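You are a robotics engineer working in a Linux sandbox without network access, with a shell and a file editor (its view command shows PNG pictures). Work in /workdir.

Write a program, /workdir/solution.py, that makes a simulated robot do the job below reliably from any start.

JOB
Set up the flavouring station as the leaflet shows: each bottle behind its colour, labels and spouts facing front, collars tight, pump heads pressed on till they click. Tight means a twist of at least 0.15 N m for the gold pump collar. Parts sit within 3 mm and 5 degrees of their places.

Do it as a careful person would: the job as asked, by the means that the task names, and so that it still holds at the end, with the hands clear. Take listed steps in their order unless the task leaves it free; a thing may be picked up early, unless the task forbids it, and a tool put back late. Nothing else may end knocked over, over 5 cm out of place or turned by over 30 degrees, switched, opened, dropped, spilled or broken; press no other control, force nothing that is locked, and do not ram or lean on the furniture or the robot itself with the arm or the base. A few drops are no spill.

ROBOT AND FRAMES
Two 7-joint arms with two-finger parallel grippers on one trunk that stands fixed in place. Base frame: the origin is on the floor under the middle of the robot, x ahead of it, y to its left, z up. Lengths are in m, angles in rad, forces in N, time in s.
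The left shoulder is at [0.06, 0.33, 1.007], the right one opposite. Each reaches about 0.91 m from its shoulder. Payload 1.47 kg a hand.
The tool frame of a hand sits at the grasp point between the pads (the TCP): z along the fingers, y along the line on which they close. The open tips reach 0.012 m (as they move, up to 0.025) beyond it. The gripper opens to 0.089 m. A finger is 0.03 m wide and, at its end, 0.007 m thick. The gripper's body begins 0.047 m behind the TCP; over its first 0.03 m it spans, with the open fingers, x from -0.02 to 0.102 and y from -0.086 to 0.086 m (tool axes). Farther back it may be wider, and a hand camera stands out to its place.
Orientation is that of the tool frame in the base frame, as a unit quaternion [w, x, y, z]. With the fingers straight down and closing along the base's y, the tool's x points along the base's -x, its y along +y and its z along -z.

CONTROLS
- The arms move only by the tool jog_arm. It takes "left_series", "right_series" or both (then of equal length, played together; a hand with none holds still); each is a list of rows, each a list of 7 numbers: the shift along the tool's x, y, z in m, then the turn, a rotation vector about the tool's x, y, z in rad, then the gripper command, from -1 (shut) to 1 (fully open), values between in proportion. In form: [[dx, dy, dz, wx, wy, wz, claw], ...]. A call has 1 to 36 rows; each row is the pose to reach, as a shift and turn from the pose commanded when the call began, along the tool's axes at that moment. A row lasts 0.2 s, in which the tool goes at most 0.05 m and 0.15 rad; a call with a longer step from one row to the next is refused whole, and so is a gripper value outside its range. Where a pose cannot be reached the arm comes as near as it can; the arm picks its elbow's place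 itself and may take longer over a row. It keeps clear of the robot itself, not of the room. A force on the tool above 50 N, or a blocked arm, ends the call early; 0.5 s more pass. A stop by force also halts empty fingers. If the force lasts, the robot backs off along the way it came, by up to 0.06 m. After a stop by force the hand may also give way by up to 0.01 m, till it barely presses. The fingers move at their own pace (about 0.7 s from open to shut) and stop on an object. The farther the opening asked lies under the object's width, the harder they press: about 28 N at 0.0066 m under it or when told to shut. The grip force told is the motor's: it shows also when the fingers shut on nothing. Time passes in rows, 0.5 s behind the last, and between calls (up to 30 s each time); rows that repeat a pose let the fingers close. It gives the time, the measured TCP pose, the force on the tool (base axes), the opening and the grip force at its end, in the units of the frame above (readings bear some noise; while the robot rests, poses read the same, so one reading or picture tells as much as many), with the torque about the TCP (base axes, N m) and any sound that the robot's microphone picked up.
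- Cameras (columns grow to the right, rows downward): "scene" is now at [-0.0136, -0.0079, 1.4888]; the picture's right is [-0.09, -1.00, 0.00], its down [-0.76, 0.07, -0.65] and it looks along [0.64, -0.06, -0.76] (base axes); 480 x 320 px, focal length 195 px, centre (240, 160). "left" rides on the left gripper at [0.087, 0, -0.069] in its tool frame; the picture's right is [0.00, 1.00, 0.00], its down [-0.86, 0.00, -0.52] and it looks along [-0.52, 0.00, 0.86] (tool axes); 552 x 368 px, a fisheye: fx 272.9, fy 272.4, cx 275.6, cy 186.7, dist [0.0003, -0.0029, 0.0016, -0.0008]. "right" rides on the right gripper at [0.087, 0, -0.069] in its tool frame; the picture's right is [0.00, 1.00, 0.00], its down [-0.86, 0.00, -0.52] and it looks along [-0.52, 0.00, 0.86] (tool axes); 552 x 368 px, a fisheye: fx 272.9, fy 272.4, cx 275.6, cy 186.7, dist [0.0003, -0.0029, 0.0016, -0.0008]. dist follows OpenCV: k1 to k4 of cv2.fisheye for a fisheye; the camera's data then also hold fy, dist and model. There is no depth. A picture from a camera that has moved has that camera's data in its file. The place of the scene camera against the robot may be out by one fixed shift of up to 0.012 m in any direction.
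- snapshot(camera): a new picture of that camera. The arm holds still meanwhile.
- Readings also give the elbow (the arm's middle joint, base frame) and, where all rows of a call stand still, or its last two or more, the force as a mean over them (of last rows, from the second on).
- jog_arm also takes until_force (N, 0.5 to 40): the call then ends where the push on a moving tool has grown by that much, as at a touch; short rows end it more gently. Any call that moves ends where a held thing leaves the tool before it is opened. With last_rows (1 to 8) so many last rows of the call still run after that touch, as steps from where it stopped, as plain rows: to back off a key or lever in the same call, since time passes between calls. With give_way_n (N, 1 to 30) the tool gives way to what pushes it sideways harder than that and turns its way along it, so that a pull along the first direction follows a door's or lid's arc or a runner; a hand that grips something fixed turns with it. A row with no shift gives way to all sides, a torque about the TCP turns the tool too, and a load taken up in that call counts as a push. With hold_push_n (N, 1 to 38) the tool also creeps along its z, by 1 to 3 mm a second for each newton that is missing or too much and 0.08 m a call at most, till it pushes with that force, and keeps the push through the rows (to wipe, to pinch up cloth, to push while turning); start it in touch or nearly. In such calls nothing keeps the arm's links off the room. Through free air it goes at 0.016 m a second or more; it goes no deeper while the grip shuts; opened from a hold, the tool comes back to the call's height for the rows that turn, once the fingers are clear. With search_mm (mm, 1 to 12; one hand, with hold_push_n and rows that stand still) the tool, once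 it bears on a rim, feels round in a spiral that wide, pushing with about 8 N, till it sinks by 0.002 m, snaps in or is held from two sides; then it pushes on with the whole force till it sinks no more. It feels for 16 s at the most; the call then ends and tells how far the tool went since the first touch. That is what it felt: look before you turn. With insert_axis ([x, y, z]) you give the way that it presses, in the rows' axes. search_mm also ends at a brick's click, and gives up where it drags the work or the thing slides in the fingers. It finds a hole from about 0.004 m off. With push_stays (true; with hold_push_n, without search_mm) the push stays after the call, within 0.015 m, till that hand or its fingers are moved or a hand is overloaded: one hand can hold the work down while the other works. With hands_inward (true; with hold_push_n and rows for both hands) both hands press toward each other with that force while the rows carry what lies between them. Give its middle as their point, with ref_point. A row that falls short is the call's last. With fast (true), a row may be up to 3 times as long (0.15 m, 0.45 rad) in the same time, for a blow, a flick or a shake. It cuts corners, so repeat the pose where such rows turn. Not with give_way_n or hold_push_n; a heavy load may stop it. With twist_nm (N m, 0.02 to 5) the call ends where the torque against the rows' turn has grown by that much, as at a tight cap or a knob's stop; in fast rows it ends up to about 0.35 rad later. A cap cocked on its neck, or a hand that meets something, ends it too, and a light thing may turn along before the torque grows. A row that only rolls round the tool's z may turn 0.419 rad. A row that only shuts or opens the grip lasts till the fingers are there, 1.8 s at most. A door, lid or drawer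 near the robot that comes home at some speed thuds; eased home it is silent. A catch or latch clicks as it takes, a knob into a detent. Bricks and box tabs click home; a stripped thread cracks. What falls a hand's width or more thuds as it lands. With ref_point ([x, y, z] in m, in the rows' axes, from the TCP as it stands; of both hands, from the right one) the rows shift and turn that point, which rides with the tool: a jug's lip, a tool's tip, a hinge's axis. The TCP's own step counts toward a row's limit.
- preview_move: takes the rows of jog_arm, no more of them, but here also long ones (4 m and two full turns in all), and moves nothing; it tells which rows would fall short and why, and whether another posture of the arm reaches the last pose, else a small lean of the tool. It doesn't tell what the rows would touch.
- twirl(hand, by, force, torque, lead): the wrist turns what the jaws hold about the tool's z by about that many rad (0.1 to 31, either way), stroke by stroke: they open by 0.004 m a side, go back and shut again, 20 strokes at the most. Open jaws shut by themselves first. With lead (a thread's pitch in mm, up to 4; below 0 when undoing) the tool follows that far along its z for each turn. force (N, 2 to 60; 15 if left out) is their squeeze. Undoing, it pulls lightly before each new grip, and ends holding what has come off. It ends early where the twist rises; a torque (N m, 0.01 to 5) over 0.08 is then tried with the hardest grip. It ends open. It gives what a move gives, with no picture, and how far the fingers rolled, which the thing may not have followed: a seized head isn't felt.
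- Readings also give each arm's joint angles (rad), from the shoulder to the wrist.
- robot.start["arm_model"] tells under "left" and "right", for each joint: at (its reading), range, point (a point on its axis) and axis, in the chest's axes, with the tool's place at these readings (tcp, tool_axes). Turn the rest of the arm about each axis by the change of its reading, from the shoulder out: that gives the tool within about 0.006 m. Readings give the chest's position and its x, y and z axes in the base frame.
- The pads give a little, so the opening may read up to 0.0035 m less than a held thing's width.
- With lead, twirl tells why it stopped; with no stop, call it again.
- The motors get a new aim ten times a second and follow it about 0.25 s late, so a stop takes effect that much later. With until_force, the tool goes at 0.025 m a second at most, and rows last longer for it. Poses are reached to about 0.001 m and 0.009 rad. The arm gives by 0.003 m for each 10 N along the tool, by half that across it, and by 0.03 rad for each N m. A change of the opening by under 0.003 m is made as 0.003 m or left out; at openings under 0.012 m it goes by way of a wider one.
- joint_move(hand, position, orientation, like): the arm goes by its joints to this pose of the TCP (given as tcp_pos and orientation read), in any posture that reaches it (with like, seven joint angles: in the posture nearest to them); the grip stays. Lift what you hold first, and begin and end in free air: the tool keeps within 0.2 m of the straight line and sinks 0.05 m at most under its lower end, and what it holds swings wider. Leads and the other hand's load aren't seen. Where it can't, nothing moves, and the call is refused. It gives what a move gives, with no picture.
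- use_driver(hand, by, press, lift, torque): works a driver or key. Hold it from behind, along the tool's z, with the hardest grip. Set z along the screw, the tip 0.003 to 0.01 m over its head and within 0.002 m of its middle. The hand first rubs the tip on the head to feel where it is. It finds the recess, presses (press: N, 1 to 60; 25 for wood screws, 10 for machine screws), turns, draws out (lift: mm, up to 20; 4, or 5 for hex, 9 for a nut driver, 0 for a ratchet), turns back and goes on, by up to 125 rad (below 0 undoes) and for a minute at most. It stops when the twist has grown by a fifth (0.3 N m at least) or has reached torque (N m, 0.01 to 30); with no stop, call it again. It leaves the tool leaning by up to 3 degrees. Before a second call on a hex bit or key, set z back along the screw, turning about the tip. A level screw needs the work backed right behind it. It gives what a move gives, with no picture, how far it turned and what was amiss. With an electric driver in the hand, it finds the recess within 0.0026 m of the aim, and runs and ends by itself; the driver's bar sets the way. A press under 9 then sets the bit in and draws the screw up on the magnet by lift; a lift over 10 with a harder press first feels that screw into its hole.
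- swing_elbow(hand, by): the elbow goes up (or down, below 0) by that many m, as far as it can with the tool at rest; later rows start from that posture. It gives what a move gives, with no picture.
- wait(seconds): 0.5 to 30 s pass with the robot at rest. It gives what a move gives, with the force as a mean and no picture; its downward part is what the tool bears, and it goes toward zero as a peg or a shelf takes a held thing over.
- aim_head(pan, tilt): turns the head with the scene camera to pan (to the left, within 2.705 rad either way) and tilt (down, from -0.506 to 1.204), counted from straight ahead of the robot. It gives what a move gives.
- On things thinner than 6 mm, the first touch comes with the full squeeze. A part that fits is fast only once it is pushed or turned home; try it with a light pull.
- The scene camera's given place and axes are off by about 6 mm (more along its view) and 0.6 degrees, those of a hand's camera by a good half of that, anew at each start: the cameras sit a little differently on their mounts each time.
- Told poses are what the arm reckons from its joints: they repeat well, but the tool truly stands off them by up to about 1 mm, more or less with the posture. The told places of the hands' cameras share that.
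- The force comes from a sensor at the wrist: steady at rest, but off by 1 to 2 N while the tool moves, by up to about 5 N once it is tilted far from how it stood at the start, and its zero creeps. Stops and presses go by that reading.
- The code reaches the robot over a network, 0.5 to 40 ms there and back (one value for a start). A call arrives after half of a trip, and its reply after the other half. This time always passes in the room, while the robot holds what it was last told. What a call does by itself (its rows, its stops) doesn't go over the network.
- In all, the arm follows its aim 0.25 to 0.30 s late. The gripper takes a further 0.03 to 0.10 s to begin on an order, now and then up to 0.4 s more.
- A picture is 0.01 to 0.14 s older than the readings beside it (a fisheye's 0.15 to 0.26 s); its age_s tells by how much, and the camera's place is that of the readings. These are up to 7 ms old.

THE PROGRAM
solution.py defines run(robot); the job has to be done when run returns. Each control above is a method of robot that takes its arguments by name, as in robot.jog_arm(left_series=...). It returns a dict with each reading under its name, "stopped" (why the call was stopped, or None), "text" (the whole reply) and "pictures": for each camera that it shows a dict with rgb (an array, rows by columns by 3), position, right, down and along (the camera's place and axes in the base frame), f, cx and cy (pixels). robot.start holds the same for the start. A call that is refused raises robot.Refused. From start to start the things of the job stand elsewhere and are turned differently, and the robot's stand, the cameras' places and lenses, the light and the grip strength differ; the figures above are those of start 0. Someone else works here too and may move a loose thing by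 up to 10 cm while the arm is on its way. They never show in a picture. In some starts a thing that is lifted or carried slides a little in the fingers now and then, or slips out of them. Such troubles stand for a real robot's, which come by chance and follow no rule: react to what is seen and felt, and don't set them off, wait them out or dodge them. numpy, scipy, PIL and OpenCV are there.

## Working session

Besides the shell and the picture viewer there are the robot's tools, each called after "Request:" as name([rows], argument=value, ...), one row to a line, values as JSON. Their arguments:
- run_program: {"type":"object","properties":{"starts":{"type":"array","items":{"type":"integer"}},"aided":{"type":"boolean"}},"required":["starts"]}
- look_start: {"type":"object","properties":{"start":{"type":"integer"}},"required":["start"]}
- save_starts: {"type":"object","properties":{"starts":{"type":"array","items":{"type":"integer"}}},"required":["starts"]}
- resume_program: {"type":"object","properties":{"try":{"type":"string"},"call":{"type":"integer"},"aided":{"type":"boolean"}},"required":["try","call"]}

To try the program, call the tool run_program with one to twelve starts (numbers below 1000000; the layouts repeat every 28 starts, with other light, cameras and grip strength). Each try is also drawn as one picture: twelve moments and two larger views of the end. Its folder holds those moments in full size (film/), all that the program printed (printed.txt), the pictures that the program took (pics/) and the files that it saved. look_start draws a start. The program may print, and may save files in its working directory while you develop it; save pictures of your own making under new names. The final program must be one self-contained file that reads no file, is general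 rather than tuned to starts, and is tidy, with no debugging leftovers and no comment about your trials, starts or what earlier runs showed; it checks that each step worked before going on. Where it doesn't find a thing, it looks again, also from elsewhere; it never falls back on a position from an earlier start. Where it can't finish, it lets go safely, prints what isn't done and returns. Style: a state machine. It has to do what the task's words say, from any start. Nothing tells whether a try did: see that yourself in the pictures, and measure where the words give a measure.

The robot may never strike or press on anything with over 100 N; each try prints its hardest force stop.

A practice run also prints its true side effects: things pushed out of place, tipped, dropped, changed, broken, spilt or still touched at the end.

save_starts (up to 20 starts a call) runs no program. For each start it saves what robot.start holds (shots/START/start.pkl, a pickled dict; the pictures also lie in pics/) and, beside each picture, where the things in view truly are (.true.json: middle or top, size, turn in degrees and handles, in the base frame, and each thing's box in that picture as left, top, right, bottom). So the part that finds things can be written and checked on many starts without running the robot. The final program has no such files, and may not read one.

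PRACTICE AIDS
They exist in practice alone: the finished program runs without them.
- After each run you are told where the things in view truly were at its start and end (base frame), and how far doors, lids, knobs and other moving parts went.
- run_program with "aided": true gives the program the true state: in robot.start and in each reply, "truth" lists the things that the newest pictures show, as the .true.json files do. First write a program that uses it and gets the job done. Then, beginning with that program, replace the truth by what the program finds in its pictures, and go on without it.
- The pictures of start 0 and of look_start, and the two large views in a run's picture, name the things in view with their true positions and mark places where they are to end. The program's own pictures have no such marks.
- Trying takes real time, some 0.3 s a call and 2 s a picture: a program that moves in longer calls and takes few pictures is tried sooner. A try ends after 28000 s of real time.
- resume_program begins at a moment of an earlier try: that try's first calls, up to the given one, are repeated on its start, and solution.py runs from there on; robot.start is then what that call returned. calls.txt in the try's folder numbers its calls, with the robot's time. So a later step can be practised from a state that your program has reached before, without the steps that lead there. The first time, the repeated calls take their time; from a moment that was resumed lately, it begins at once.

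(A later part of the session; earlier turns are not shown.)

```bash
cd /workdir && cat src/p4_arm.py src/p5_plan.py
```

```text
# ---------------------------------------------------------------- moving

FULL_OPENING = 0.0888
SHUT = 0.0
MOST_ROWS = 36
AWKWARD = np.array([0, 0, 2, 0, 2, 0, 0.5])    # how much each joint's turn from zero spoils a posture


class Trouble(Exception):
    """Something did not go as planned."""


def tool_axes(yaw, tilt):
    """Fingers leaning from straight down toward the yaw, with the camera above them."""
    return turn(z=yaw) @ turn(y=-tilt) @ np.diag([1.0, -1.0, -1.0])


def ahead(tool):
    """The level direction in which a tool leans."""
    return np.cross(UP, tool[:3, 1])


def tilt_of(tool):
    return np.arccos(-tool[2, 2])


def between(start, goal, shares):
    whole = Rotation.from_matrix(goal[:3, :3] @ start[:3, :3].T).as_rotvec()
    return [pose(start[:3, 3] + share * (goal[:3, 3] - start[:3, 3]), turn(*share * whole) @ start[:3, :3])
            for share in shares]


class Chain:
    """An arm's joints and links."""

    def __init__(self, model, chest):
        self.at, self.axes = np.array(model["at"]), unit(np.array(model["axis"]))
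        self.points, self.ranges = np.add(model["point"], chest), np.array(model["range"])
        self.end = pose(np.add(model["tcp"], chest), Rotation.from_matrix(np.transpose(model["tool_axes"])).as_matrix())

    def forward(self, joints):
        """The tool's pose, and how it moves with each joint."""
        frame, points, axes = np.eye(4), [], []
        for point, axis, angle in zip(self.points, self.axes, joints - self.at):
            points.append(carry(frame, point))
            axes.append(frame[:3, :3] @ axis)
            bend = turn(*axis * angle)
            frame = frame @ pose(point - bend @ point, bend)
        tool = frame @ self.end
        return tool, np.hstack([np.cross(axes, tool[:3, 3] - points), axes]).T

    def solve(self, goal, joints, wanted, weights):
        """From the joints given, the posture for a tool pose that is nearest to the wanted one."""
        for round_ in range(40):
            tool, slopes = self.forward(joints)
            miss = np.r_[goal[:3, 3] - tool[:3, 3], unscrew(goal @ inverse(tool))[3:]]
            scale = np.array([300, 300, 300, 100, 100, 100])
            rows = np.vstack([scale[:, None] * slopes, np.diag(weights), np.eye(7)])
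            step = np.linalg.lstsq(rows, np.r_[scale * miss, weights * (wanted - joints), np.zeros(7)], rcond=None)[0]
            joints = joints + step / max(np.abs(step).max() / 0.3, 1)
            if np.abs(step).max() < 0.002:
                break
        return joints

    def bearing(self, tool):
        return np.arctan2(*(tool[:3, 3] - self.points[0])[1::-1])

    def squared(self, tool):
        """The pose turned about the upright till the tool leans straight away from the shoulder."""
        return pose(tool[:3, 3], tool_axes(self.bearing(tool), tilt_of(tool)))

    def posture(self, goal):
        """The joint angles for a tool pose that keep the elbow up and the wrist straight."""
        joints = np.array([self.bearing(goal) * self.axes[0, 2], 0.4, 0, 1.9, 0, 0.3, 0])
        for stop in between(self.squared(goal), goal, (0, 0.25, 0.6, 1)):
            joints = self.solve(stop, joints, np.zeros(7), AWKWARD)
        return joints

    def agility(self, joints):
        """Near zero in those postures in which the joints have to race to move the tool."""
        slopes = self.forward(joints)[1]
        return np.linalg.svd(np.vstack([4 * slopes[:3], slopes[3:]]), compute_uv=False)[-1]

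    def leeway(self, joints):
        """The least angle that a joint has left to turn."""
        return min((joints - self.ranges[:, 0]).min(), (self.ranges[:, 1] - joints).min())

    def hops(self, start, goal, splits=4):
        """Postures on the way to another, so close together that the tool keeps to the straight line.
        None if there are no such."""
        shares = (0.5, 0.25, 0.75)
        wanted = between(self.forward(start)[0], self.forward(goal)[0], shares)
        strays = [unscrew(inverse(frame) @ self.forward(start + share * (goal - start))[0])
                  for frame, share in zip(wanted, shares)]
        if np.linalg.norm(np.multiply(strays, [1, 1, 1, 0.1, 0.1, 0.05]), axis=1).max() < 9 * MM:
            return [goal]
        if splits == 0:
            return None
        middle = (start + goal) / 2
        middle = self.solve(wanted[0], middle, middle, np.ones(7))
        first = self.hops(start, middle, splits - 1)
        second = first and self.hops(middle, goal, splits - 1)
        return second and first + second

    def way(self, start, goal):
        """Postures that take the tool straight to a pose, or None.
        If need be, the tool leans straight away from the shoulder meanwhile."""
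        for stops in ([], [self.squared(self.forward(start)[0]), self.squared(goal)]):
            postures = [start] + [self.posture(stop) for stop in stops + [goal]]
            legs = [self.hops(a, b) for a, b in zip(postures, postures[1:])]
            if all(legs):
                return sum(legs, [])
        return None


class Arm:
    def __init__(self, robot, name):
        self.robot, self.name = robot, name
        self.side = 1 if name == "left" else -1
        self.chain = Chain(robot.start["arm_model"][name], robot.start["chest position"])
        self.shoulder = self.chain.points[0]
        self.home = pose([0.42, self.side * 0.38, 1.08], tool_axes(0, 25 * DEG))
        self.read(robot.start)
        self.aim, self.asked = self.tool, FULL_OPENING
        self.mounts_told = []
        self.mount_error = np.eye(4)
        self.handicap = 0        # grows with each setback in a step, so that the other arm gets its turn
        self.note_mount(robot.start["pictures"][name])

    def read(self, reply):
        w, x, y, z = reply[f"{self.name}_orientation"]
        self.tool = pose(reply[f"{self.name}_tcp_pos"], Rotation.from_quat([x, y, z, w]).as_matrix())
        self.opening = reply[f"{self.name}_opening"]
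        self.force = np.array(reply[f"{self.name}_wrist_force"])
        self.torque = np.array(reply[f"{self.name}_ft_torque"])
        self.joints = np.array(reply[f"{self.name}_joint angles"])
        self.clicked = any(sound in str(reply.get("heard")) for sound in ("snap", "click"))

    def note_mount(self, picture):
        self.mounts_told.append(unscrew(inverse(self.tool) @ camera_pose(picture)))
        self.mount_told = screw(np.median(self.mounts_told, axis=0))

    @property
    def mount(self):
        return self.mount_told @ self.mount_error

    def snapshot(self):
        """Rests a moment first, as a picture is older than the pose told with it."""
        self.play([self.aim])
        picture = self.robot.snapshot(camera=self.name)["pictures"][self.name]
        self.note_mount(picture)
        return picture

    def view(self, picture=None):
        return View(picture or self.snapshot(), self.mount_told, self.mount, round(self.opening, 4))

    def facing(self, target, away, aside=0.0):
        """The tool pose from which the camera looks at a point; the farther the point, the more the tool leans."""
        tilt = np.interp(np.linalg.norm((target - self.shoulder)[:2]), (0.42, 0.6, 0.8), (20, 33, 46)) * DEG
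        axes = tool_axes(self.chain.bearing(pose(target)) + aside, tilt)
        return pose(target - axes @ carry(self.mount, [0, 0, away]), axes)

    def slack(self, tool):
        """How much reach is left at a pose."""
        wrist = tool[:3, 3] - 0.2468 * tool[:3, 2] - self.shoulder
        along = wrist @ tool[:3, 2]
        across = np.sqrt(max(wrist @ wrist - along ** 2, 0))
        return min(0.649 - np.hypot(along, across - 0.076), np.linalg.norm(wrist) - 0.26)

    def drawn_in(self, tool):
        """The pose, moved as far toward the shoulder as it takes to be within reach."""
        inward = unit((self.shoulder - tool[:3, 3]) * (1, 1, 0))
        options = (shifted(tool, way * MM * inward) for way in range(0, 120, 5))
        return next((option for option in options if self.slack(option) > 5 * MM), tool)

    def play(self, frames, openings=None, **options):
        """Runs rows of tool poses and openings; gives the reason if they were cut short."""
        openings = openings or [self.asked] * len(frames)
        for first in range(0, len(frames), MOST_ROWS):
            chunk = list(zip(frames, openings))[first:first + MOST_ROWS]
            rows = [[*map(float, unscrew(inverse(self.aim) @ frame)), min(2 * opening / FULL_OPENING - 1, 1)]
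                    for frame, opening in chunk]
            reply = self.robot.jog_arm(**{f"{self.name}_series": rows}, **options)
            self.read(reply)
            self.aim, self.asked = chunk[-1]
            if reply["stopped"] or not options and distance(self.aim, self.tool) > 15 * MM:
                self.aim = self.tool
            if reply["stopped"]:
                return reply["stopped"]
        return None

    def path(self, goals, pace):
        frames, start = [], self.aim
        for goal in goals:
            move = unscrew(inverse(start) @ goal)
            count = int(1.3 * max(np.linalg.norm(move[:3]) / pace, np.linalg.norm(move[3:]) / 0.14)) + 1
            even = np.arange(1, count + 1) / count
            frames += between(start, goal, even - 0.3 * np.sin(2 * np.pi * even) / (2 * np.pi)) + [goal]
            start = goal
        return frames

    def miss(self, goal):
        """How far, and by what angle, the tool is from a pose."""
        return np.linalg.norm(unscrew(inverse(goal) @ self.tool).reshape(2, 3), axis=1)

    def go(self, *goals, opening=None, pace=0.03, within=3 * MM):
        """Moves a short way through free air by way of the goals, and corrects its aim by the readings."""
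        frames = self.path(goals, pace) + [goals[-1]]
        for _ in range(3):
            stop = self.play(frames, [self.asked if opening is None else opening] * len(frames))
            if stop:
                raise Trouble(f"the {self.name} hand was stopped: {stop}")
            way, angle = self.miss(goals[-1])
            self.aim = between(self.aim, self.tool, [0.5 if way < 2.5 * MM else 1])[0]
            if way < within and angle < 6 * within:
                return
            frames = self.path(goals[-1:], pace)
        if way > 3 * MM or angle > 2 * DEG:
            raise Trouble(f"the {self.name} hand does not reach its goal")

    def feel(self, goals, force, step):
        """Moves by way of the goals till it meets something; tells whether it did."""
        frames = []
        for start, goal in zip([self.aim, *goals], goals):
            way, angle = np.linalg.norm(unscrew(inverse(start) @ goal).reshape(2, 3), axis=1)
            count = int(max(way, 0.1 * angle) / step) + 1
            frames += between(start, goal, np.arange(1, count + 1) / count)
        return self.play(frames, until_force=force) is not None

    def lower(self, by, force, step):
        return self.feel([shifted(self.aim, -by * UP)], force, step)

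    def ease(self):
        """Takes the pressure off what the tool has been pressed down on."""
        self.play(self.path([shifted(self.aim, (self.tool[2, 3] - self.aim[2, 3]) * UP)], 0.01))

    def rest(self):
        """The force on the tool as it stands still."""
        self.play([self.aim] * 3)
        return self.force

    def nudge(self, direction, most, force=1.3):
        """Shifts the tool in tiny steps, resting after each, till it bears lightly on something.
        Gives how many mm it went, or None if it met nothing."""
        start, idle = self.aim, self.rest()
        for way in np.arange(0.7, most, 0.7):
            self.play([shifted(start, way * MM * direction)] * 4)
            if (idle - self.force) @ direction > force:
                return way
        return None

    def fingers(self, opening):
        self.play([self.aim] * 2, [opening] * 2)

    def hop(self, goal, joints):
        x, y, z, w = map(float, Rotation.from_matrix(goal[:3, :3]).as_quat())
        reply = self.robot.joint_move(hand=self.name, position=goal[:3, 3].tolist(), orientation=[w, x, y, z],
                                      like=joints.tolist())
        self.read(reply)
        self.aim = self.tool if reply["stopped"] else goal
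        if reply["stopped"]:
            raise Trouble(f"the {self.name} hand was stopped: {reply['stopped']}")

    def glide(self, *goals):
        """Moves a long way through free air by way of the goals, in postures of its own choice."""
        for goal in goals:
            postures = self.chain.way(self.joints, goal)
            try:
                for joints in postures or []:
                    self.hop(goal if joints is postures[-1] else self.chain.forward(joints)[0], joints)
            except self.robot.Refused:
                postures = None
            if not postures:
                self.go(goal)


# ---------------------------------------------------------------- planning

TILTS = np.arange(5, 51, 5) * DEG
BEST_TILT = 18 * DEG
YAWS = np.arange(-75, 76, 5) * DEG
IMPOSSIBLE = 1e4
CLASP_PLAY = 14          # mm by which the fingers open wider than a clasp


def cloud(scene):
    return np.vstack([carry(frame, solid.points[::2]) for solids, frame in scene for solid in solids])


def possible(option):
    return option[0] < IMPOSSIBLE


def skew(kind, frame):
    """How far an upright part is turned from the way it is to face."""
    period = np.pi if kind.corner else 2 * np.pi
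    return (heading(frame) + period / 2) % period - period / 2 if kind.yaws else 0.0


def grip_pose(kind, yaw, tilt):
    """The tool's pose in the frame of the part that it grips, with the part well inside the pads' edges."""
    axes, inset = tool_axes(yaw, tilt), min(10, 3 / np.sin(tilt))
    pinch = np.add(kind.pinch, inset * np.sin(tilt) * UP) * MM
    return pose(pinch - axes @ [(inset - 15) * MM, 0, finger_tip(kind.width * MM)], axes)


def pinch_point(kind, frame):
    return carry(frame, np.multiply(kind.pinch, MM))


def lookout(arm, kind, frame, direction):
    """The pose from which a hand looks at a part along a level direction, as steeply as suits the arm."""
    back, up, tilt = kind.standoff
    point, yaw = pinch_point(kind, frame), np.arctan2(direction[1], direction[0])
    plain = shifted(pose(point, tool_axes(yaw, tilt * DEG)), (up * UP - back * turn(z=yaw)[:, 0]) * MM) @ pose((0, 0, -0.02))
    options = [(angle, pivot(point, turn(*plain[:3, 1] * angle * DEG)) @ plain) for angle in (0, 7, 14, 21, -7, -14, -21)]
    return min(options, key=lambda option: (option[0] / 7) ** 2 + stretch(arm, option[1]) + folding(arm, option[1]))[1]


def room(tool, opening, obstacles):
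    """How near the hand comes to the obstacle points."""
    points = carry(inverse(tool), obstacles)
    return min(solid.gaps(points).min() for solid in hand_shape(opening))


def stretch(arm, tool):
    """The cost of a tool pose that leaves little reach."""
    slack = arm.slack(tool) / MM
    return max(35 - slack, 0) ** 2 / 20 + IMPOSSIBLE * (slack < 6)


def folding(arm, tool):
    """The cost of a tool pose at which the elbow is folded far."""
    return (max(arm.chain.posture(tool)[3] - 2.65, 0) * 25) ** 2


def stiffness(arm, tool):
    """The cost of a tool pose, and of the last of the way down to it, at which the joints move the tool badly."""
    postures = [arm.chain.posture(shifted(tool, height * UP)) for height in (0, 0.05)]
    agility, leeway = (min(map(measure, postures)) for measure in (arm.chain.agility, arm.chain.leeway))
    return (max(0.16 - agility, 0) * 40) ** 2 + folding(arm, tool) + IMPOSSIBLE * (leeway < 0.05)


def strain(arm, tool, opening, obstacles):
    """The cost of a tool pose: little reach left, little room round the hand, a wrist turned far aside,
    or an arm across the robot's chest."""
    cost = max(stretch(arm, tool), stretch(arm, shifted(tool, 0.08 * UP)))
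    if cost > IMPOSSIBLE:
        return IMPOSSIBLE
    gap = room(tool, opening * MM, obstacles) / MM
    natural = unit((tool[:3, 3] - arm.shoulder) * (1, 1, 0))
    across = max(-arm.side * tool[1, 3] / MM, 0)
    return cost + max(8 - gap, 0) ** 2 + IMPOSSIBLE * (gap < -4) + 10 * (1 - natural @ ahead(tool)) + (across / 50) ** 2


def near(obstacles, point):
    """Those obstacle points that a hand could meet as its finger tips come down to a point."""
    points = obstacles[np.linalg.norm(obstacles - point, axis=1) < 0.32]
    points = np.vstack([points - drop * UP for drop in (0, 0.02, 0.04)])
    return np.vstack([points[points[:, 2] > point[2] + 2 * MM], point - UP])


def choose_grip(arms, kind, frame, seat, obstacles):
    """Chooses the arm, the tool's pose at the part, and its pose with the part in its place."""
    round_part, round_seat = (near(obstacles, pinch_point(kind, place)) for place in (frame, seat))
    leans = [pivot(np.multiply(kind.pinch, MM), turn(y=-angle * DEG)) for angle in kind.leans]
    options = []
    for arm in arms:
        for tilt in TILTS:
            grips = [grip_pose(kind, yaw, tilt) for yaw in (np.multiply(kind.yaws, DEG) if kind.yaws else YAWS)]
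            takes = [min(((strain(arm, frame @ leaning @ grip, kind.opening, round_part) + 10 * lean(leaning), leaning @ grip)
                          for leaning in leans), key=by_first) for grip in grips]
            puts = [(strain(arm, seat @ grip, kind.opening, round_seat), grip) for grip in grips]
            if kind.yaws:
                take, put = min(zip(takes, puts), key=lambda pair: pair[0][0] + pair[1][0])
            else:
                take, put = min(takes, key=by_first), min(puts, key=by_first)
            cost = take[0] + put[0] + ((tilt - BEST_TILT) / (8 * DEG)) ** 2 + arm.handicap
            if cost < IMPOSSIBLE:
                options.append((cost + stiffness(arm, frame @ take[1]) + stiffness(arm, seat @ put[1]), arm, take[1], put[1]))
    if not options:
        raise Trouble(f"no hand gets at both the {kind.name} and its place")
    return min(options, key=by_first)[1:]


def bulges(kind, frame, width):
    """Whether a wider piece of a part, given in the tool frame, lies between the pads."""
    x, y, z = cloud([(kind.solids, frame)]).T / MM
    return kind is PUMP and ((np.abs(x) < 16) & (np.abs(y) > width / 2 + 2) & (z < finger_tip(width * MM) / MM)).any()


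def clasp_poses(kind, frame, table):
    """Yields the ways in which level pads can take a part as it lies: a cost, the tool's pose, the width,
    and the pose that the part takes on as they shut."""
    for clasp in kind.clasps:
        ends = carry(frame, np.multiply(clasp, MM))
        point, across, width = ends.mean(0), unit(ends[1] - ends[0]), round(np.linalg.norm(ends[1] - ends[0]) / MM)
        if abs(across[2]) > 0.45:
            continue
        settled, tip = pivot(point, swing(across, unit(across * (1, 1, 0)))) @ frame, finger_tip(width * MM)
        floor = point[2] - 6 * MM if kind.corner else foot(kind.solids, frame)
        for side, tilt, aside in product((-90, 90), range(-25, 66, 10), (-9, -5, 0, 5, 9)):
            axes = tool_axes(np.arctan2(across[1], across[0]) + side * DEG, tilt * DEG)
            tool = pose(point, axes) @ pose((aside * MM, 0, 13 * MM - tip))
            tool = tool @ pose((0, 0, min(foot(finger_shape(width * MM), tool) - floor, 0) / np.cos(tilt * DEG)))
            x, _, z = carry(inverse(tool), ends).T
            margin = min(0.015 - np.abs(x).max(), tip - z.max()) / MM
            headroom = (foot(HAND_BODY, tool) - table) / MM
            if margin > 2 and headroom > 5 and not bulges(kind, inverse(tool) @ settled, width):
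                cost = max(8 - margin, 0) ** 2 + (max(28 - headroom, 0) / 4) ** 2 + (across[2] / 0.1) ** 2
                yield cost, tool, width, settled


def landing_tilt(kind, in_hand, width):
    """The cost and the tilt of the tool at which a held part is upright, or else as near to that as it can rest.
    A squat part rights itself from a fair slant."""
    low, high = bounds(kind.solids, np.eye(4))
    slant, options = min((high - low)[:2].min() / high[2], 1) * 8 * DEG, []
    for tilt in np.arange(-50, 91, 2.5) * DEG:
        tool = pose(axes=tool_axes(0, tilt))
        quarters = round(lean(tool @ in_hand) / (90 * DEG))
        low, high = bounds(kind.solids, tool @ in_hand)
        fall = low[2] - min(foot(finger_shape(width * MM), tool), foot(HAND_BODY, tool) - 12 * MM, low[2])
        cost = (IMPOSSIBLE if kind.corner else 200) * quarters + (quarters == 1) * (high - low)[2] / MM * 3
        cost += ((lean(tool @ in_hand) - quarters * 90 * DEG) / slant) ** 2 + (fall / (3 * MM)) ** 2
        options.append((cost + ((tilt - BEST_TILT) / (25 * DEG)) ** 2, tilt, fall))
    return min(options)


def landings(kind, in_hand, tilt, fall, bench, seat):
    """Yields costs and tool poses at which a held part comes down on the bench, facing front if it is upright.
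    An upright pump cannot stand there, and comes down in its place."""
    for yaw in np.arange(-180, 180, 10) * DEG:
        tool = pose(axes=tool_axes(yaw, tilt))
        frame = tool @ in_hand
        low, high = bounds(kind.solids, frame)
        upright = lean(frame) < 45 * DEG
        shift = seat[:3, 3] - frame[:3, 3] if upright and kind is PUMP else bench - np.r_[(low + high)[:2] / 2, low[2] - fall]
        yield upright * min((skew(kind, frame) / (10 * DEG)) ** 2, 100), shifted(tool, shift)


def choose_regrasp(arms, kind, frame, bench, seat, obstacles, tried):
    """Chooses how to take a part that lies anyhow and set it down better, in a way that has not been tried yet:
    the arm, the tool's poses for both, the width, and the part's pose once it is gripped."""
    takes, options = [], []
    round_part, round_landing = (near(obstacles, point) for point in (
        np.r_[frame[:2, 3], foot(kind.solids, frame)], pinch_point(kind, seat) if kind is PUMP else bench))
    for cost, take, width, settled in clasp_poses(kind, frame, bench[2]):
        cost += 40 * sum(distance(take, other) < 0.03 and angle_between(take, other) < 25 * DEG for other in tried)
        firsts = [(cost + strain(arm, take, width + CLASP_PLAY, round_part) + arm.handicap, arm) for arm in arms]
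        if min(firsts, key=by_first)[0] < IMPOSSIBLE:
            second, *landing = landing_tilt(kind, inverse(take) @ settled, width)
            takes += [(first + second, arm, take, landing, width, settled) for first, arm in firsts]
    judged = ((cost + stiffness(arm, take), arm, take, *rest) for cost, arm, take, *rest in sorted(takes, key=by_first))
    for first, arm, take, landing, width, settled in islice(filter(possible, judged), 50):
        options += [(first + second + strain(arm, land, width + CLASP_PLAY, round_landing), arm, take, land, width, settled)
                    for second, land in landings(kind, inverse(take) @ settled, *landing, bench, seat)]
    judged = ((cost + stiffness(arm, land), arm, take, land, *rest)
              for cost, arm, take, land, *rest in filter(possible, sorted(options, key=by_first)))
    best = min(islice(filter(possible, judged), 40), key=by_first, default=None)
    if best is None:
        raise Trouble(f"no hand gets at the {kind.name} as it lies")
    return best[1:]


def choose_stroke(arms, collar, obstacles):
    """Chooses the arm that is to turn a collar, the tool's pose as a stroke begins, and the stroke's angle."""
    points = near(obstacles, pinch_point(COLLAR, collar))
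    options = []
    for tilt in TILTS:
        grips = [grip_pose(COLLAR, yaw, tilt) for yaw in YAWS]
        gaps = [room(collar @ grip, COLLAR.opening * MM, points) for grip in grips]
        for arm in arms:
            margins = np.minimum(gaps, [arm.slack(shifted(collar @ grip, 0.06 * UP)) / 6 for grip in grips])
            for index in np.flatnonzero(margins > 0):
                margins[index] = min(margins[index], (arm.chain.agility(arm.chain.posture(collar @ grips[index])) - 0.14) / 10)
            for low in range(len(YAWS)):
                for high in range(low + 4, min(low + 21, len(YAWS))):
                    worth = 20 * min(margins[low:high + 1].min() / MM, 4) + high - low - 20 * abs(tilt - BEST_TILT) - arm.handicap / 2
                    options.append((worth, arm, grips[high], YAWS[high] - YAWS[low]))
    return max(options, key=by_first)[1:]


def route(start, goal, body, obstacles, floor):
    """The stops on the lowest of a few ways from one tool pose to another: up, across and down.
    The body is given as points in the tool frame."""
    cell, origin = 5 * MM, np.array([0.0, -1.0])
    heights = np.full((240, 400), floor, np.float32)

    def cells(points):
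        return tuple(np.clip((points[:, :2] - origin) / cell, 0, np.subtract(heights.shape, 1)).astype(int).T)
    np.maximum.at(heights, cells(obstacles), obstacles[:, 2])
    heights = cv2.dilate(heights, cv2.getStructuringElement(cv2.MORPH_ELLIPSE, (7, 7)))
    (x0, y0, z0), (x1, y1, z1) = start[:3, 3], goal[:3, 3]
    options = []
    for lane in (None, *(min(x0, x1) - back for back in (0, 0.06, 0.09, 0.12))):
        corners = [] if lane is None else [pose((lane, y0, z0), start[:3, :3]), pose((lane, y1, z1), goal[:3, :3])]
        stops = [start, *corners, goal]
        height, length = min(z0, z1), 0
        for a, b in zip(stops, stops[1:]):
            length += distance(a, b)
            count = int(max(distance(a, b), 0.1 * angle_between(a, b)) / 0.015) + 3
            for frame in between(a, b, np.linspace(0, 1, count)):
                points = carry(frame, body)
                height = max(height, frame[2, 3] + (heights[cells(points)] - points[:, 2]).max() + 12 * MM)
        options.append((height + 0.15 * length, [shifted(stop, max(height - stop[2, 3], 0) * UP) for stop in stops]))
    stops = [start] + min(options, key=by_first)[1] + [goal]
    return [b for a, b in zip(stops, stops[1:-1]) if distance(a, b) > 2 * MM and distance(b, goal) > 2 * MM]
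```

```bash
cd /workdir && sed -n 1,380p src/p6_job.py
```

```text
# ---------------------------------------------------------------- the job

TABLE_GUESS = 0.75
SETS = (PUMP, COLLAR, HEAD)
STEPS = [(PAN, None), (GRATE, None), *((BOTTLES[colour], colour) for colour in POCKETS),
         *((PUMP, colour) for colour in reversed(POCKETS)), *product((COLLAR, HEAD), POCKETS)]
ZONES = [(-110, 0), (-100, 300), (-100, -300)]    # these cover the table before and beside the stand
BENCH = (-140, 0)    # a free spot before the stand
PROBES = [(0, 0), (2, 0), (-2, 0), (0, 2), (0, -2), (4.5, 0), (-4.5, 0), (3, 3), (-3, -3), (3, -3), (-3, 3)]
SIDE_HOLD = 50       # mm above its place at which fingers that hold a pump by its body meet the bottle
SLIDE = 16 * MM      # how far a carried part may slide down in the fingers unnoticed
MOST_SETBACKS = 14
TIGHT = 0.24


@dataclass(eq=False)
class Part:
    kind: Kind
    frame: np.ndarray
    mounted: bool = False     # a collar or head that sits on its bottle but is not fast yet
    turned: float = 0.0       # how far a collar has been screwed on
    touched: bool = False     # so it may no longer stand upright


def title(step):
    kind, colour = step
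    return f"{kind.name} on the {colour} bottle" if kind in SETS else kind.name


class Station:
    """The state machine. Each state is a method that gives the next state."""

    def __init__(self, robot):
        self.robot = robot
        self.arms = [Arm(robot, name) for name in ("left", "right")]
        self.stand = None        # the stand's pose, as last seen
        self.layout = None       # and as first seen
        self.loose = []          # parts that have been seen waiting
        self.done = []           # steps that are finished
        self.part = None         # the part being worked on
        self.in_hand = None      # its pose in the tool frame while it is held
        self.grip = None         # the tool's pose at the part as it takes it
        self.put = None          # and as it puts it in its place
        self.stroke = None       # the angle by which the hand turns a collar at a time
        self.target = None       # the pose in which the part is to be let go
        self.width = None        # between the pads as they hold the part (mm)
        self.opening = None      # of the fingers as they come and go (mm)
        self.home = None         # how far above its place it may be let go (mm)
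        self.refuge = None       # the tool's pose at which the part can be set down instead
        self.last = None         # where a part that is being sought was last
        self.setbacks = 0        # in this step
        self.balks = 0           # setbacks since a part was last lifted
        self.tried = []          # tool poses in which a strayed part has been taken in this step

    def run(self):
        state = self.find_stand
        while state:
            try:
                state = state()
            except (Trouble, self.robot.Refused) as trouble:
                print(f"{state.__name__}: {trouble}")
                self.setbacks += 1
                self.balks += 1
                state = self.recover if self.setbacks <= MOST_SETBACKS else self.give_up

    # -- what is where

    @property
    def step(self):
        return next((step for step in STEPS if step not in self.done), None)

    def seat(self, step, fast=True):
        """A part's place; a collar or head that is not fast yet sits higher."""
        kind, colour = step
        sunk = {COLLAR: THREAD_LENGTH, HEAD: HEAD_TRAVEL}.get(kind, 0) * fast
        return self.stand @ pose((kind.seat[0] * MM, POCKETS.get(colour, 0) * MM, kind.seat[1] * MM - sunk))

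    def scene(self, *but):
        """The solids that are known, with their poses, but for the parts, steps and shapes given."""
        things = [(STAND, STAND, self.stand)]
        things += [(step, HOLLOW_PAN if step[0] is PAN else step[0].solids, self.seat(step)) for step in self.done]
        things += [(part, part.kind.solids, self.held if part is self.part and self.holding else part.frame)
                   for part in self.loose]
        return [(solids, frame) for thing, solids, frame in things if thing not in but]

    @property
    def holding(self):
        return self.in_hand is not None

    @property
    def held(self):
        return self.arm.tool @ self.in_hand

    def missing(self, kind):
        """How many parts of a kind are still needed but not known."""
        return sum(step[0] is kind and step not in self.done for step in STEPS) - len(self.waiting(kind))

    def waiting(self, kind):
        return [part for part in self.loose if part.kind is kind]

    def on_table(self, points):
        x, y, _ = carry(inverse(self.layout), points).T
        return (x > -0.25) & (x < 0.12) & (np.abs(y) < 0.56)

    def zone(self, place):
        return carry(self.layout, np.r_[place, 0] * MM)

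    @property
    def bench(self):
        return self.stand @ pose(np.r_[BENCH, 0] * MM)

    def height(self):
        """How far the held part is above its place."""
        return self.held[2, 3] - self.target[2, 3]

    # -- getting about

    def travel(self, goal):
        """Takes the working hand, and what it holds, over everything to a pose."""
        arm = self.arm
        body = [(hand_shape(round(arm.opening, 3)), np.eye(4))]
        if self.holding:
            body.append((self.part.kind.solids, self.in_hand @ pose(-SLIDE * UP)))
            obstacles, floor = cloud(self.scene(self.part)), 0.02
        else:
            obstacles, floor = cloud(self.scene()), 0.16 if (PUMP, "blue") not in self.done else 0.06
        if angle_between(arm.aim, goal) > (115 if max(tilt_of(arm.aim), tilt_of(goal)) < 60 * DEG else 30) * DEG:
            floor = 0.2    # room for the hand to swing round
        stops = route(arm.aim, goal, cloud(body), obstacles, self.stand[2, 3] + floor)
        arm.glide(*map(arm.drawn_in, stops), goal)

    def take_arm(self, arm):
        if arm is not self.arm:
            self.park()
        self.arm = arm

    def park(self):
        if distance(self.arm.aim, self.arm.home) > 0.01:
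            self.travel(self.arm.home)

    # -- looking

    def recognise(self, view, kind, frame, radius, others):
        """Settles a waiting part near a pose; gives how sure that is, and the pose."""
        turns = np.arange(-4, 4.1, 1 if kind.corner else 4) * DEG if kind.yaws else [0]
        middle = np.multiply(kind.pinch, MM) * UP
        if kind is GRATE:
            frame = sweep(view, kind.afar, frame, radius, 2 * MM, turns, others)[1]
            frame = sweep(view, kind.solids, frame, 8 * MM, MM, turns, others)[1]
            spread = (3, 3, 5, 3, 8, 3)
            frame = fit([view], kind.solids, frame, spread, others, middle=middle)[1]
            return max((fit([view], kind.solids, frame @ pose((0, bars * 8 * MM, 0)), spread, others, (2, 2, 2), middle)
                        for bars in range(-2, 3)), key=by_first)
        frame = sweep(view, kind.solids, frame, radius, 2 * MM, turns, others)[1]
        return fit([view], kind.solids, frame, (3, 3, 0.5, 0.1, 0.1, 4 if kind.yaws else 0.01), others, middle=middle)

    def spot(self, view, kind, centre):
        """Notes the parts of a kind that a picture shows round a point."""
        centre = np.r_[centre[:2], self.stand[2, 3] + kind.rests * MM]
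        yaws = ((-15, 15) if kind is GRATE else (0,)) if kind.yaws else ()
        taken = [self.seat(step) for step in self.done if step[0] is kind]
        found = [self.recognise(view, kind, frame, 4 * MM, [])
                 for frame in search(view, kind.afar or kind.solids, centre, 0.21, yaws, 7 if kind in SETS else 4)
                 if self.on_table(frame[:3, 3]) and all(distance(frame, seat) > 0.045 for seat in taken)]
        for share, frame in sorted(found, key=by_first, reverse=True):
            if share > 0.6 and self.missing(kind) and all(distance(frame, part.frame) > 0.022 for part in self.waiting(kind)):
                self.loose.append(Part(kind, frame))

    def look_at(self, centre, away=0.34, shift=(0, 0, 0)):
        """A picture of a point from above, or from as far toward a shifted place as the arm and the room allow."""
        arm, obstacles = self.arm, cloud(self.scene())
        tools = (shifted(arm.facing(centre, away + more), np.multiply(shift, share * MM))
                 for more in (0, 0.03, 0.06, 0.1) for share in (1, 0.7, 0.4, 0))
        self.travel(next((tool for tool in tools if arm.slack(tool) > 10 * MM and room(tool, FULL_OPENING, obstacles) > 12 * MM),
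                         arm.facing(centre, 0.34)))
        arm.fingers(FULL_OPENING)
        return arm.view()

    def survey(self, centre, kinds):
        """Looks round a point for the missing parts of some kinds, from two places if need be."""
        self.take_arm(self.arms[0 if centre[1] > 0 else 1])
        for shift in ((-kinds[0].slant, 0, 0), (-40, -110 * self.arm.side, 0)):
            if any(map(self.missing, kinds)):
                view = self.look_at(centre, shift=shift)
                for kind in filter(self.missing, kinds):
                    self.spot(view, kind, centre)

    def look_twice(self, kind, centre, away):
        """Two pictures of a point from different sides."""
        self.take_arm(self.arms[0 if centre[1] > 0 else 1])
        step = 0.25 * away / MM
        return [self.look_at(centre, away, (-max(back, kind.slant), aside * self.arm.side, 0))
                for back, aside in ((step, step), (0, -step))]

    def suspects(self, kind, last):
        """Yields, look by look, the points at which a strayed part may lie."""
        seat, table, patch = self.seat(self.step, fast=False), self.stand[2, 3], kind.patch[2] * MM * UP
        if np.linalg.norm(last - seat[:3, 3]) < 0.06:
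            yield [carry(seat, patch)]
        across = np.arange(-0.2, 0.2, 0.3 * kind.patch[1] * MM)
        for away, centre in product((0.32, 0.25), [np.r_[last[:2], table], *map(self.zone, ZONES)]):
            views, points = self.look_twice(kind, centre, away), []
            if kind.corner or kind.slant:
                yaws = range(-90, 90, 30) if kind.corner else range(-180, 180, 30)
                points += [carry(frame, patch) for frame in search(views[0], kind.afar or kind.solids, centre + 4 * MM * UP, 0.21, yaws, 2)]
            if not kind.corner:
                grid = centre + lattice(across, across, np.arange(0.008, 0.14, 0.6 * kind.patch[1] * MM))
                points += find_patches(views, kind, grid[self.on_table(grid)], self.scene(), 4)
            yield filter(self.on_table, points)

    def inspect(self, kind, point):
        """A close look from two sides at what lies at a point: how sure it is that this is a part, and its pose."""
        low, high = bounds(kind.solids, np.eye(4))
        views = self.look_twice(kind, point, 0.17 + 0.55 * (high - low).max())
        share, frame = find_pose(views, kind, point, self.scene(), self.stand[2, 3])
        return share * self.on_table(carry(frame, kind.patch[2] * MM * UP)), frame

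    def search_stand(self, view, centre):
        found = [fit([view], STAND, frame, (8, 8, 0.5 if self.layout is not None else 15, 0.1, 0.1, 4), reaches=(8, 5, 3, 2))
                 for frame in search(view, STAND, centre, 0.2, (0,), 3)]
        return max(found, key=by_first, default=(0, None))

    def see_stand(self, view):
        """How sure it is that the stand is about where it was, and its pose in a picture."""
        return fit([view], STAND, self.stand, (2, 2, 0.5, 0.02, 0.02, 1), self.scene(STAND))

    def note_stand(self, frame):
        self.stand = pose(np.r_[frame[:2, 3], self.stand[2, 3]], turn(z=heading(frame)))

    def check_stand(self):
        """Looks at the stand from the front, and searches for it if it has been moved."""
        view = self.look_at(carry(self.stand, (-0.02, 0, 0.02)), 0.3)
        share, frame = self.see_stand(view)
        if share < 0.6:
            share, frame = self.search_stand(view, self.stand[:3, 3])
        if share > 0.7 and distance(frame, self.stand) > 2 * MM:
            self.note_stand(frame)

    def see_target(self, view):
        """Finds the part's place on the thing that takes it, which has some play of its own."""
        kind, colour = self.step
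        self.target = self.seat(self.step, fast=False)
        if kind in (GRATE, COLLAR, HEAD):
            host = (PAN, None) if kind is GRATE else (PUMP, colour)
            spread, middle = ((1, 1, 0.3, 0.1, 0.1, 0.4), (0, 0, 0)) if kind is GRATE else ((1, 1, 0.3, 0.1, 0.1, 0.01), (0, 0, 0.13))
            share, frame = fit([view], host[0].solids, self.seat(host), spread, self.scene(host), middle=middle)
            if share > 0.5:
                self.target = pose(np.r_[frame[:2, 3], self.target[2, 3]], turn(z=heading(frame)))

    # -- states

    def find_stand(self):
        for arm in self.arms:
            arm.go(shifted(arm.aim, max(1.1 - arm.aim[2, 3], 0) * UP))
            arm.hop(arm.home, arm.chain.posture(arm.home))
        for x, y, side in ((0.68, 0, 0), (0.68, 0, 1), (0.62, 0.25, 0), (0.62, -0.25, 1)):
            self.arm = arm = self.arms[side]
            centre = np.array([x, y, TABLE_GUESS])
            arm.glide(arm.facing(centre, 0.38))
            share, frame = self.search_stand(arm.view(), centre)
            if share > 0.6:
                self.stand = pose(frame[:3, 3], turn(z=heading(frame)))
                return self.calibrate
            arm.glide(arm.home)
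        raise Trouble("the stand is nowhere to be seen")

    def calibrate(self):
        """Finds how the cameras sit on the hands, from the fingers and from the stand seen from several sides."""
        shots = []
        for arm in sorted(self.arms, key=lambda arm: arm is not self.arm):
            self.take_arm(arm)
            pictures = []
            for aside in (-32, 0, 32):
                arm.glide(arm.facing(carry(self.stand, (-0.02, 0, 0.02)), 0.3, aside * DEG))
                pictures.append(arm.snapshot())
            arm.mount_error = np.eye(4)
            arm.mount_error = fit_fingers([arm.view(picture).with_fingers() for picture in pictures], arm.mount)
            shots += [(self.arms.index(arm), arm.view(picture)) for picture in pictures]
        sights = []
        for number, (side, view) in enumerate(shots):
            def seen(x, side=side, view=view):
                return inverse(view.camera @ screw(x[6 * side:6 * side + 6]))

            def stand(x, seen=seen, slot=16 + 3 * number):
                return seen(x) @ shifted(self.stand @ screw([*x[12:15], 0, 0, x[15]]), x[slot:slot + 3])
            sights += [(view, STAND, stand, []),
                       (view.with_fingers(), finger_shape(view.opening), lambda x, seen=seen, view=view: seen(x) @ view.tool, [])]
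        spread = ([3 * MM] * 3 + [0.35 * DEG] * 3) * 2 + [10 * MM] * 3 + [2 * DEG] + [0.5 * MM] * 3 * len(shots)
        x, shares = refine(sights, spread, (10, 7, 5, 3, 2, 2))
        if min(shares[::2]) < 0.55:
            raise Trouble("the pictures of the stand do not agree")
        for side, arm in enumerate(self.arms):
            arm.mount_error = arm.mount_error @ screw(x[6 * side:6 * side + 6])
        self.layout = self.stand = self.stand @ screw([*x[12:15], 0, 0, x[15]])
        for kinds in sorted((list(BOTTLES.values()), [PUMP]), key=lambda kinds: -kinds[0].zone[1] * self.arm.side):
            self.survey(self.zone(kinds[0].zone), kinds)
        return self.choose

    def choose(self):
        """Picks the part for the next step of the leaflet, looking for it first if need be."""
        self.part = None
        if self.step is None:
            return self.finish
        kind = self.step[0]
        if not self.waiting(kind):
            self.survey(self.zone(kind.zone), [kind])
        if not self.waiting(kind):
            raise Trouble(f"no {kind.name} stands ready")
        self.part = max(self.waiting(kind), key=lambda part: (part.mounted, part.touched, -distance(part.frame, self.bench)))
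        self.width, self.opening, self.home = kind.width, kind.opening, kind.home
        return self.push if self.part.mounted and kind is HEAD else self.locate

    def locate(self):
        """Chooses a grip and has a close look at the part from a little way off."""
        part, kind = self.part, self.part.kind
        if not kind.yaws:
            part.frame = pose(part.frame[:3, 3])
        if part.mounted:
            own = [step for step in self.done if step[1] == self.step[1]]
            arm, self.grip, self.stroke = choose_stroke(self.arms, self.seat(self.step), cloud(self.scene(part, *own)))
        else:
            arm, self.grip, self.put = choose_grip(self.arms, kind, part.frame, self.seat(self.step), cloud(self.scene(part)))
        self.take_arm(arm)
        self.travel(lookout(arm, kind, part.frame, ahead(part.frame @ self.grip)))
        arm.fingers(FULL_OPENING if kind is PAN else kind.opening * MM)
        share, frame = self.recognise(arm.view(), kind, part.frame, (4 if kind is PAN else 10) * MM, self.scene(part))
        if share > 0.55:
            part.frame = frame
        elif share < 0.35 or not part.mounted:
            part.mounted = False
            raise Trouble(f"the {kind.name} is not where it was")
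        return self.close_in

    def close_in(self):
        """Goes to just above the part and makes sure that it is still there."""
        arm, part, kind = self.arm, self.part, self.part.kind
        if kind is PAN:
            arm.fingers(kind.opening * MM)
        top = bounds(kind.solids, part.frame)[1][2] - pinch_point(kind, part.frame)[2]
        arm.glide(shifted(part.frame @ self.grip, (top + (32 if part.mounted else 12) * MM) * UP))
        view, others = arm.view(), self.scene(part)
        if in_sight(view, kind.solids, part.frame, others):
            share, frame = fit([view], kind.solids, part.frame, (2, 2, 0.05, 0.1, 0.1, 1 if kind.yaws else 0.01), others,
                               (6, 4, 3, 2), np.multiply(kind.pinch, MM) * UP)
            if share < max(kind.sure - 0.1 * self.balks, 0.35) and not part.mounted:
                raise Trouble(f"the {kind.name} has been moved")
            if share > 0.65 and kind is not GRATE:
                part.frame = frame
        return self.grasp

    def grasp(self):
        arm, part, kind = self.arm, self.part, self.part.kind
        tool, part.touched = part.frame @ self.grip, True
        arm.go(shifted(tool, (arm.aim[2, 3] - tool[2, 3] - 4 * MM) * UP), within=MM)
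        if arm.lower(arm.aim[2, 3] - tool[2, 3], 6, 4 * MM) and arm.tool[2, 3] > tool[2, 3] + 3 * MM:
            raise Trouble(f"the fingers met something on the way to the {kind.name}")
        if part.mounted:
            return self.tighten
        arm.fingers(SHUT)
        self.check_hold()
        between_pads = carry(inverse(arm.tool), pinch_point(kind, part.frame)) * (1, 0, 1)
        self.in_hand = pose(between_pads, self.put[:3, :3].T) @ pose(np.multiply(kind.pinch, -MM))
        self.refuge = tool if kind is PUMP else self.bench @ inverse(self.in_hand)
        self.lift(kind.lift)
        return self.bring

    def lift(self, way):
        self.arm.go(shifted(self.arm.aim, 8 * MM * UP), shifted(self.arm.aim, np.multiply(way, MM)), pace=0.015)
        self.check_hold()
        self.balks = 0

    def check_hold(self):
        if not max(self.width - 4.5, 1) < self.arm.opening / MM < self.width + 3:
            raise Trouble(f"the fingers do not hold the {self.part.kind.name}")

    def over_seat(self, back, up):
        seat = self.seat(self.step, fast=False)
```

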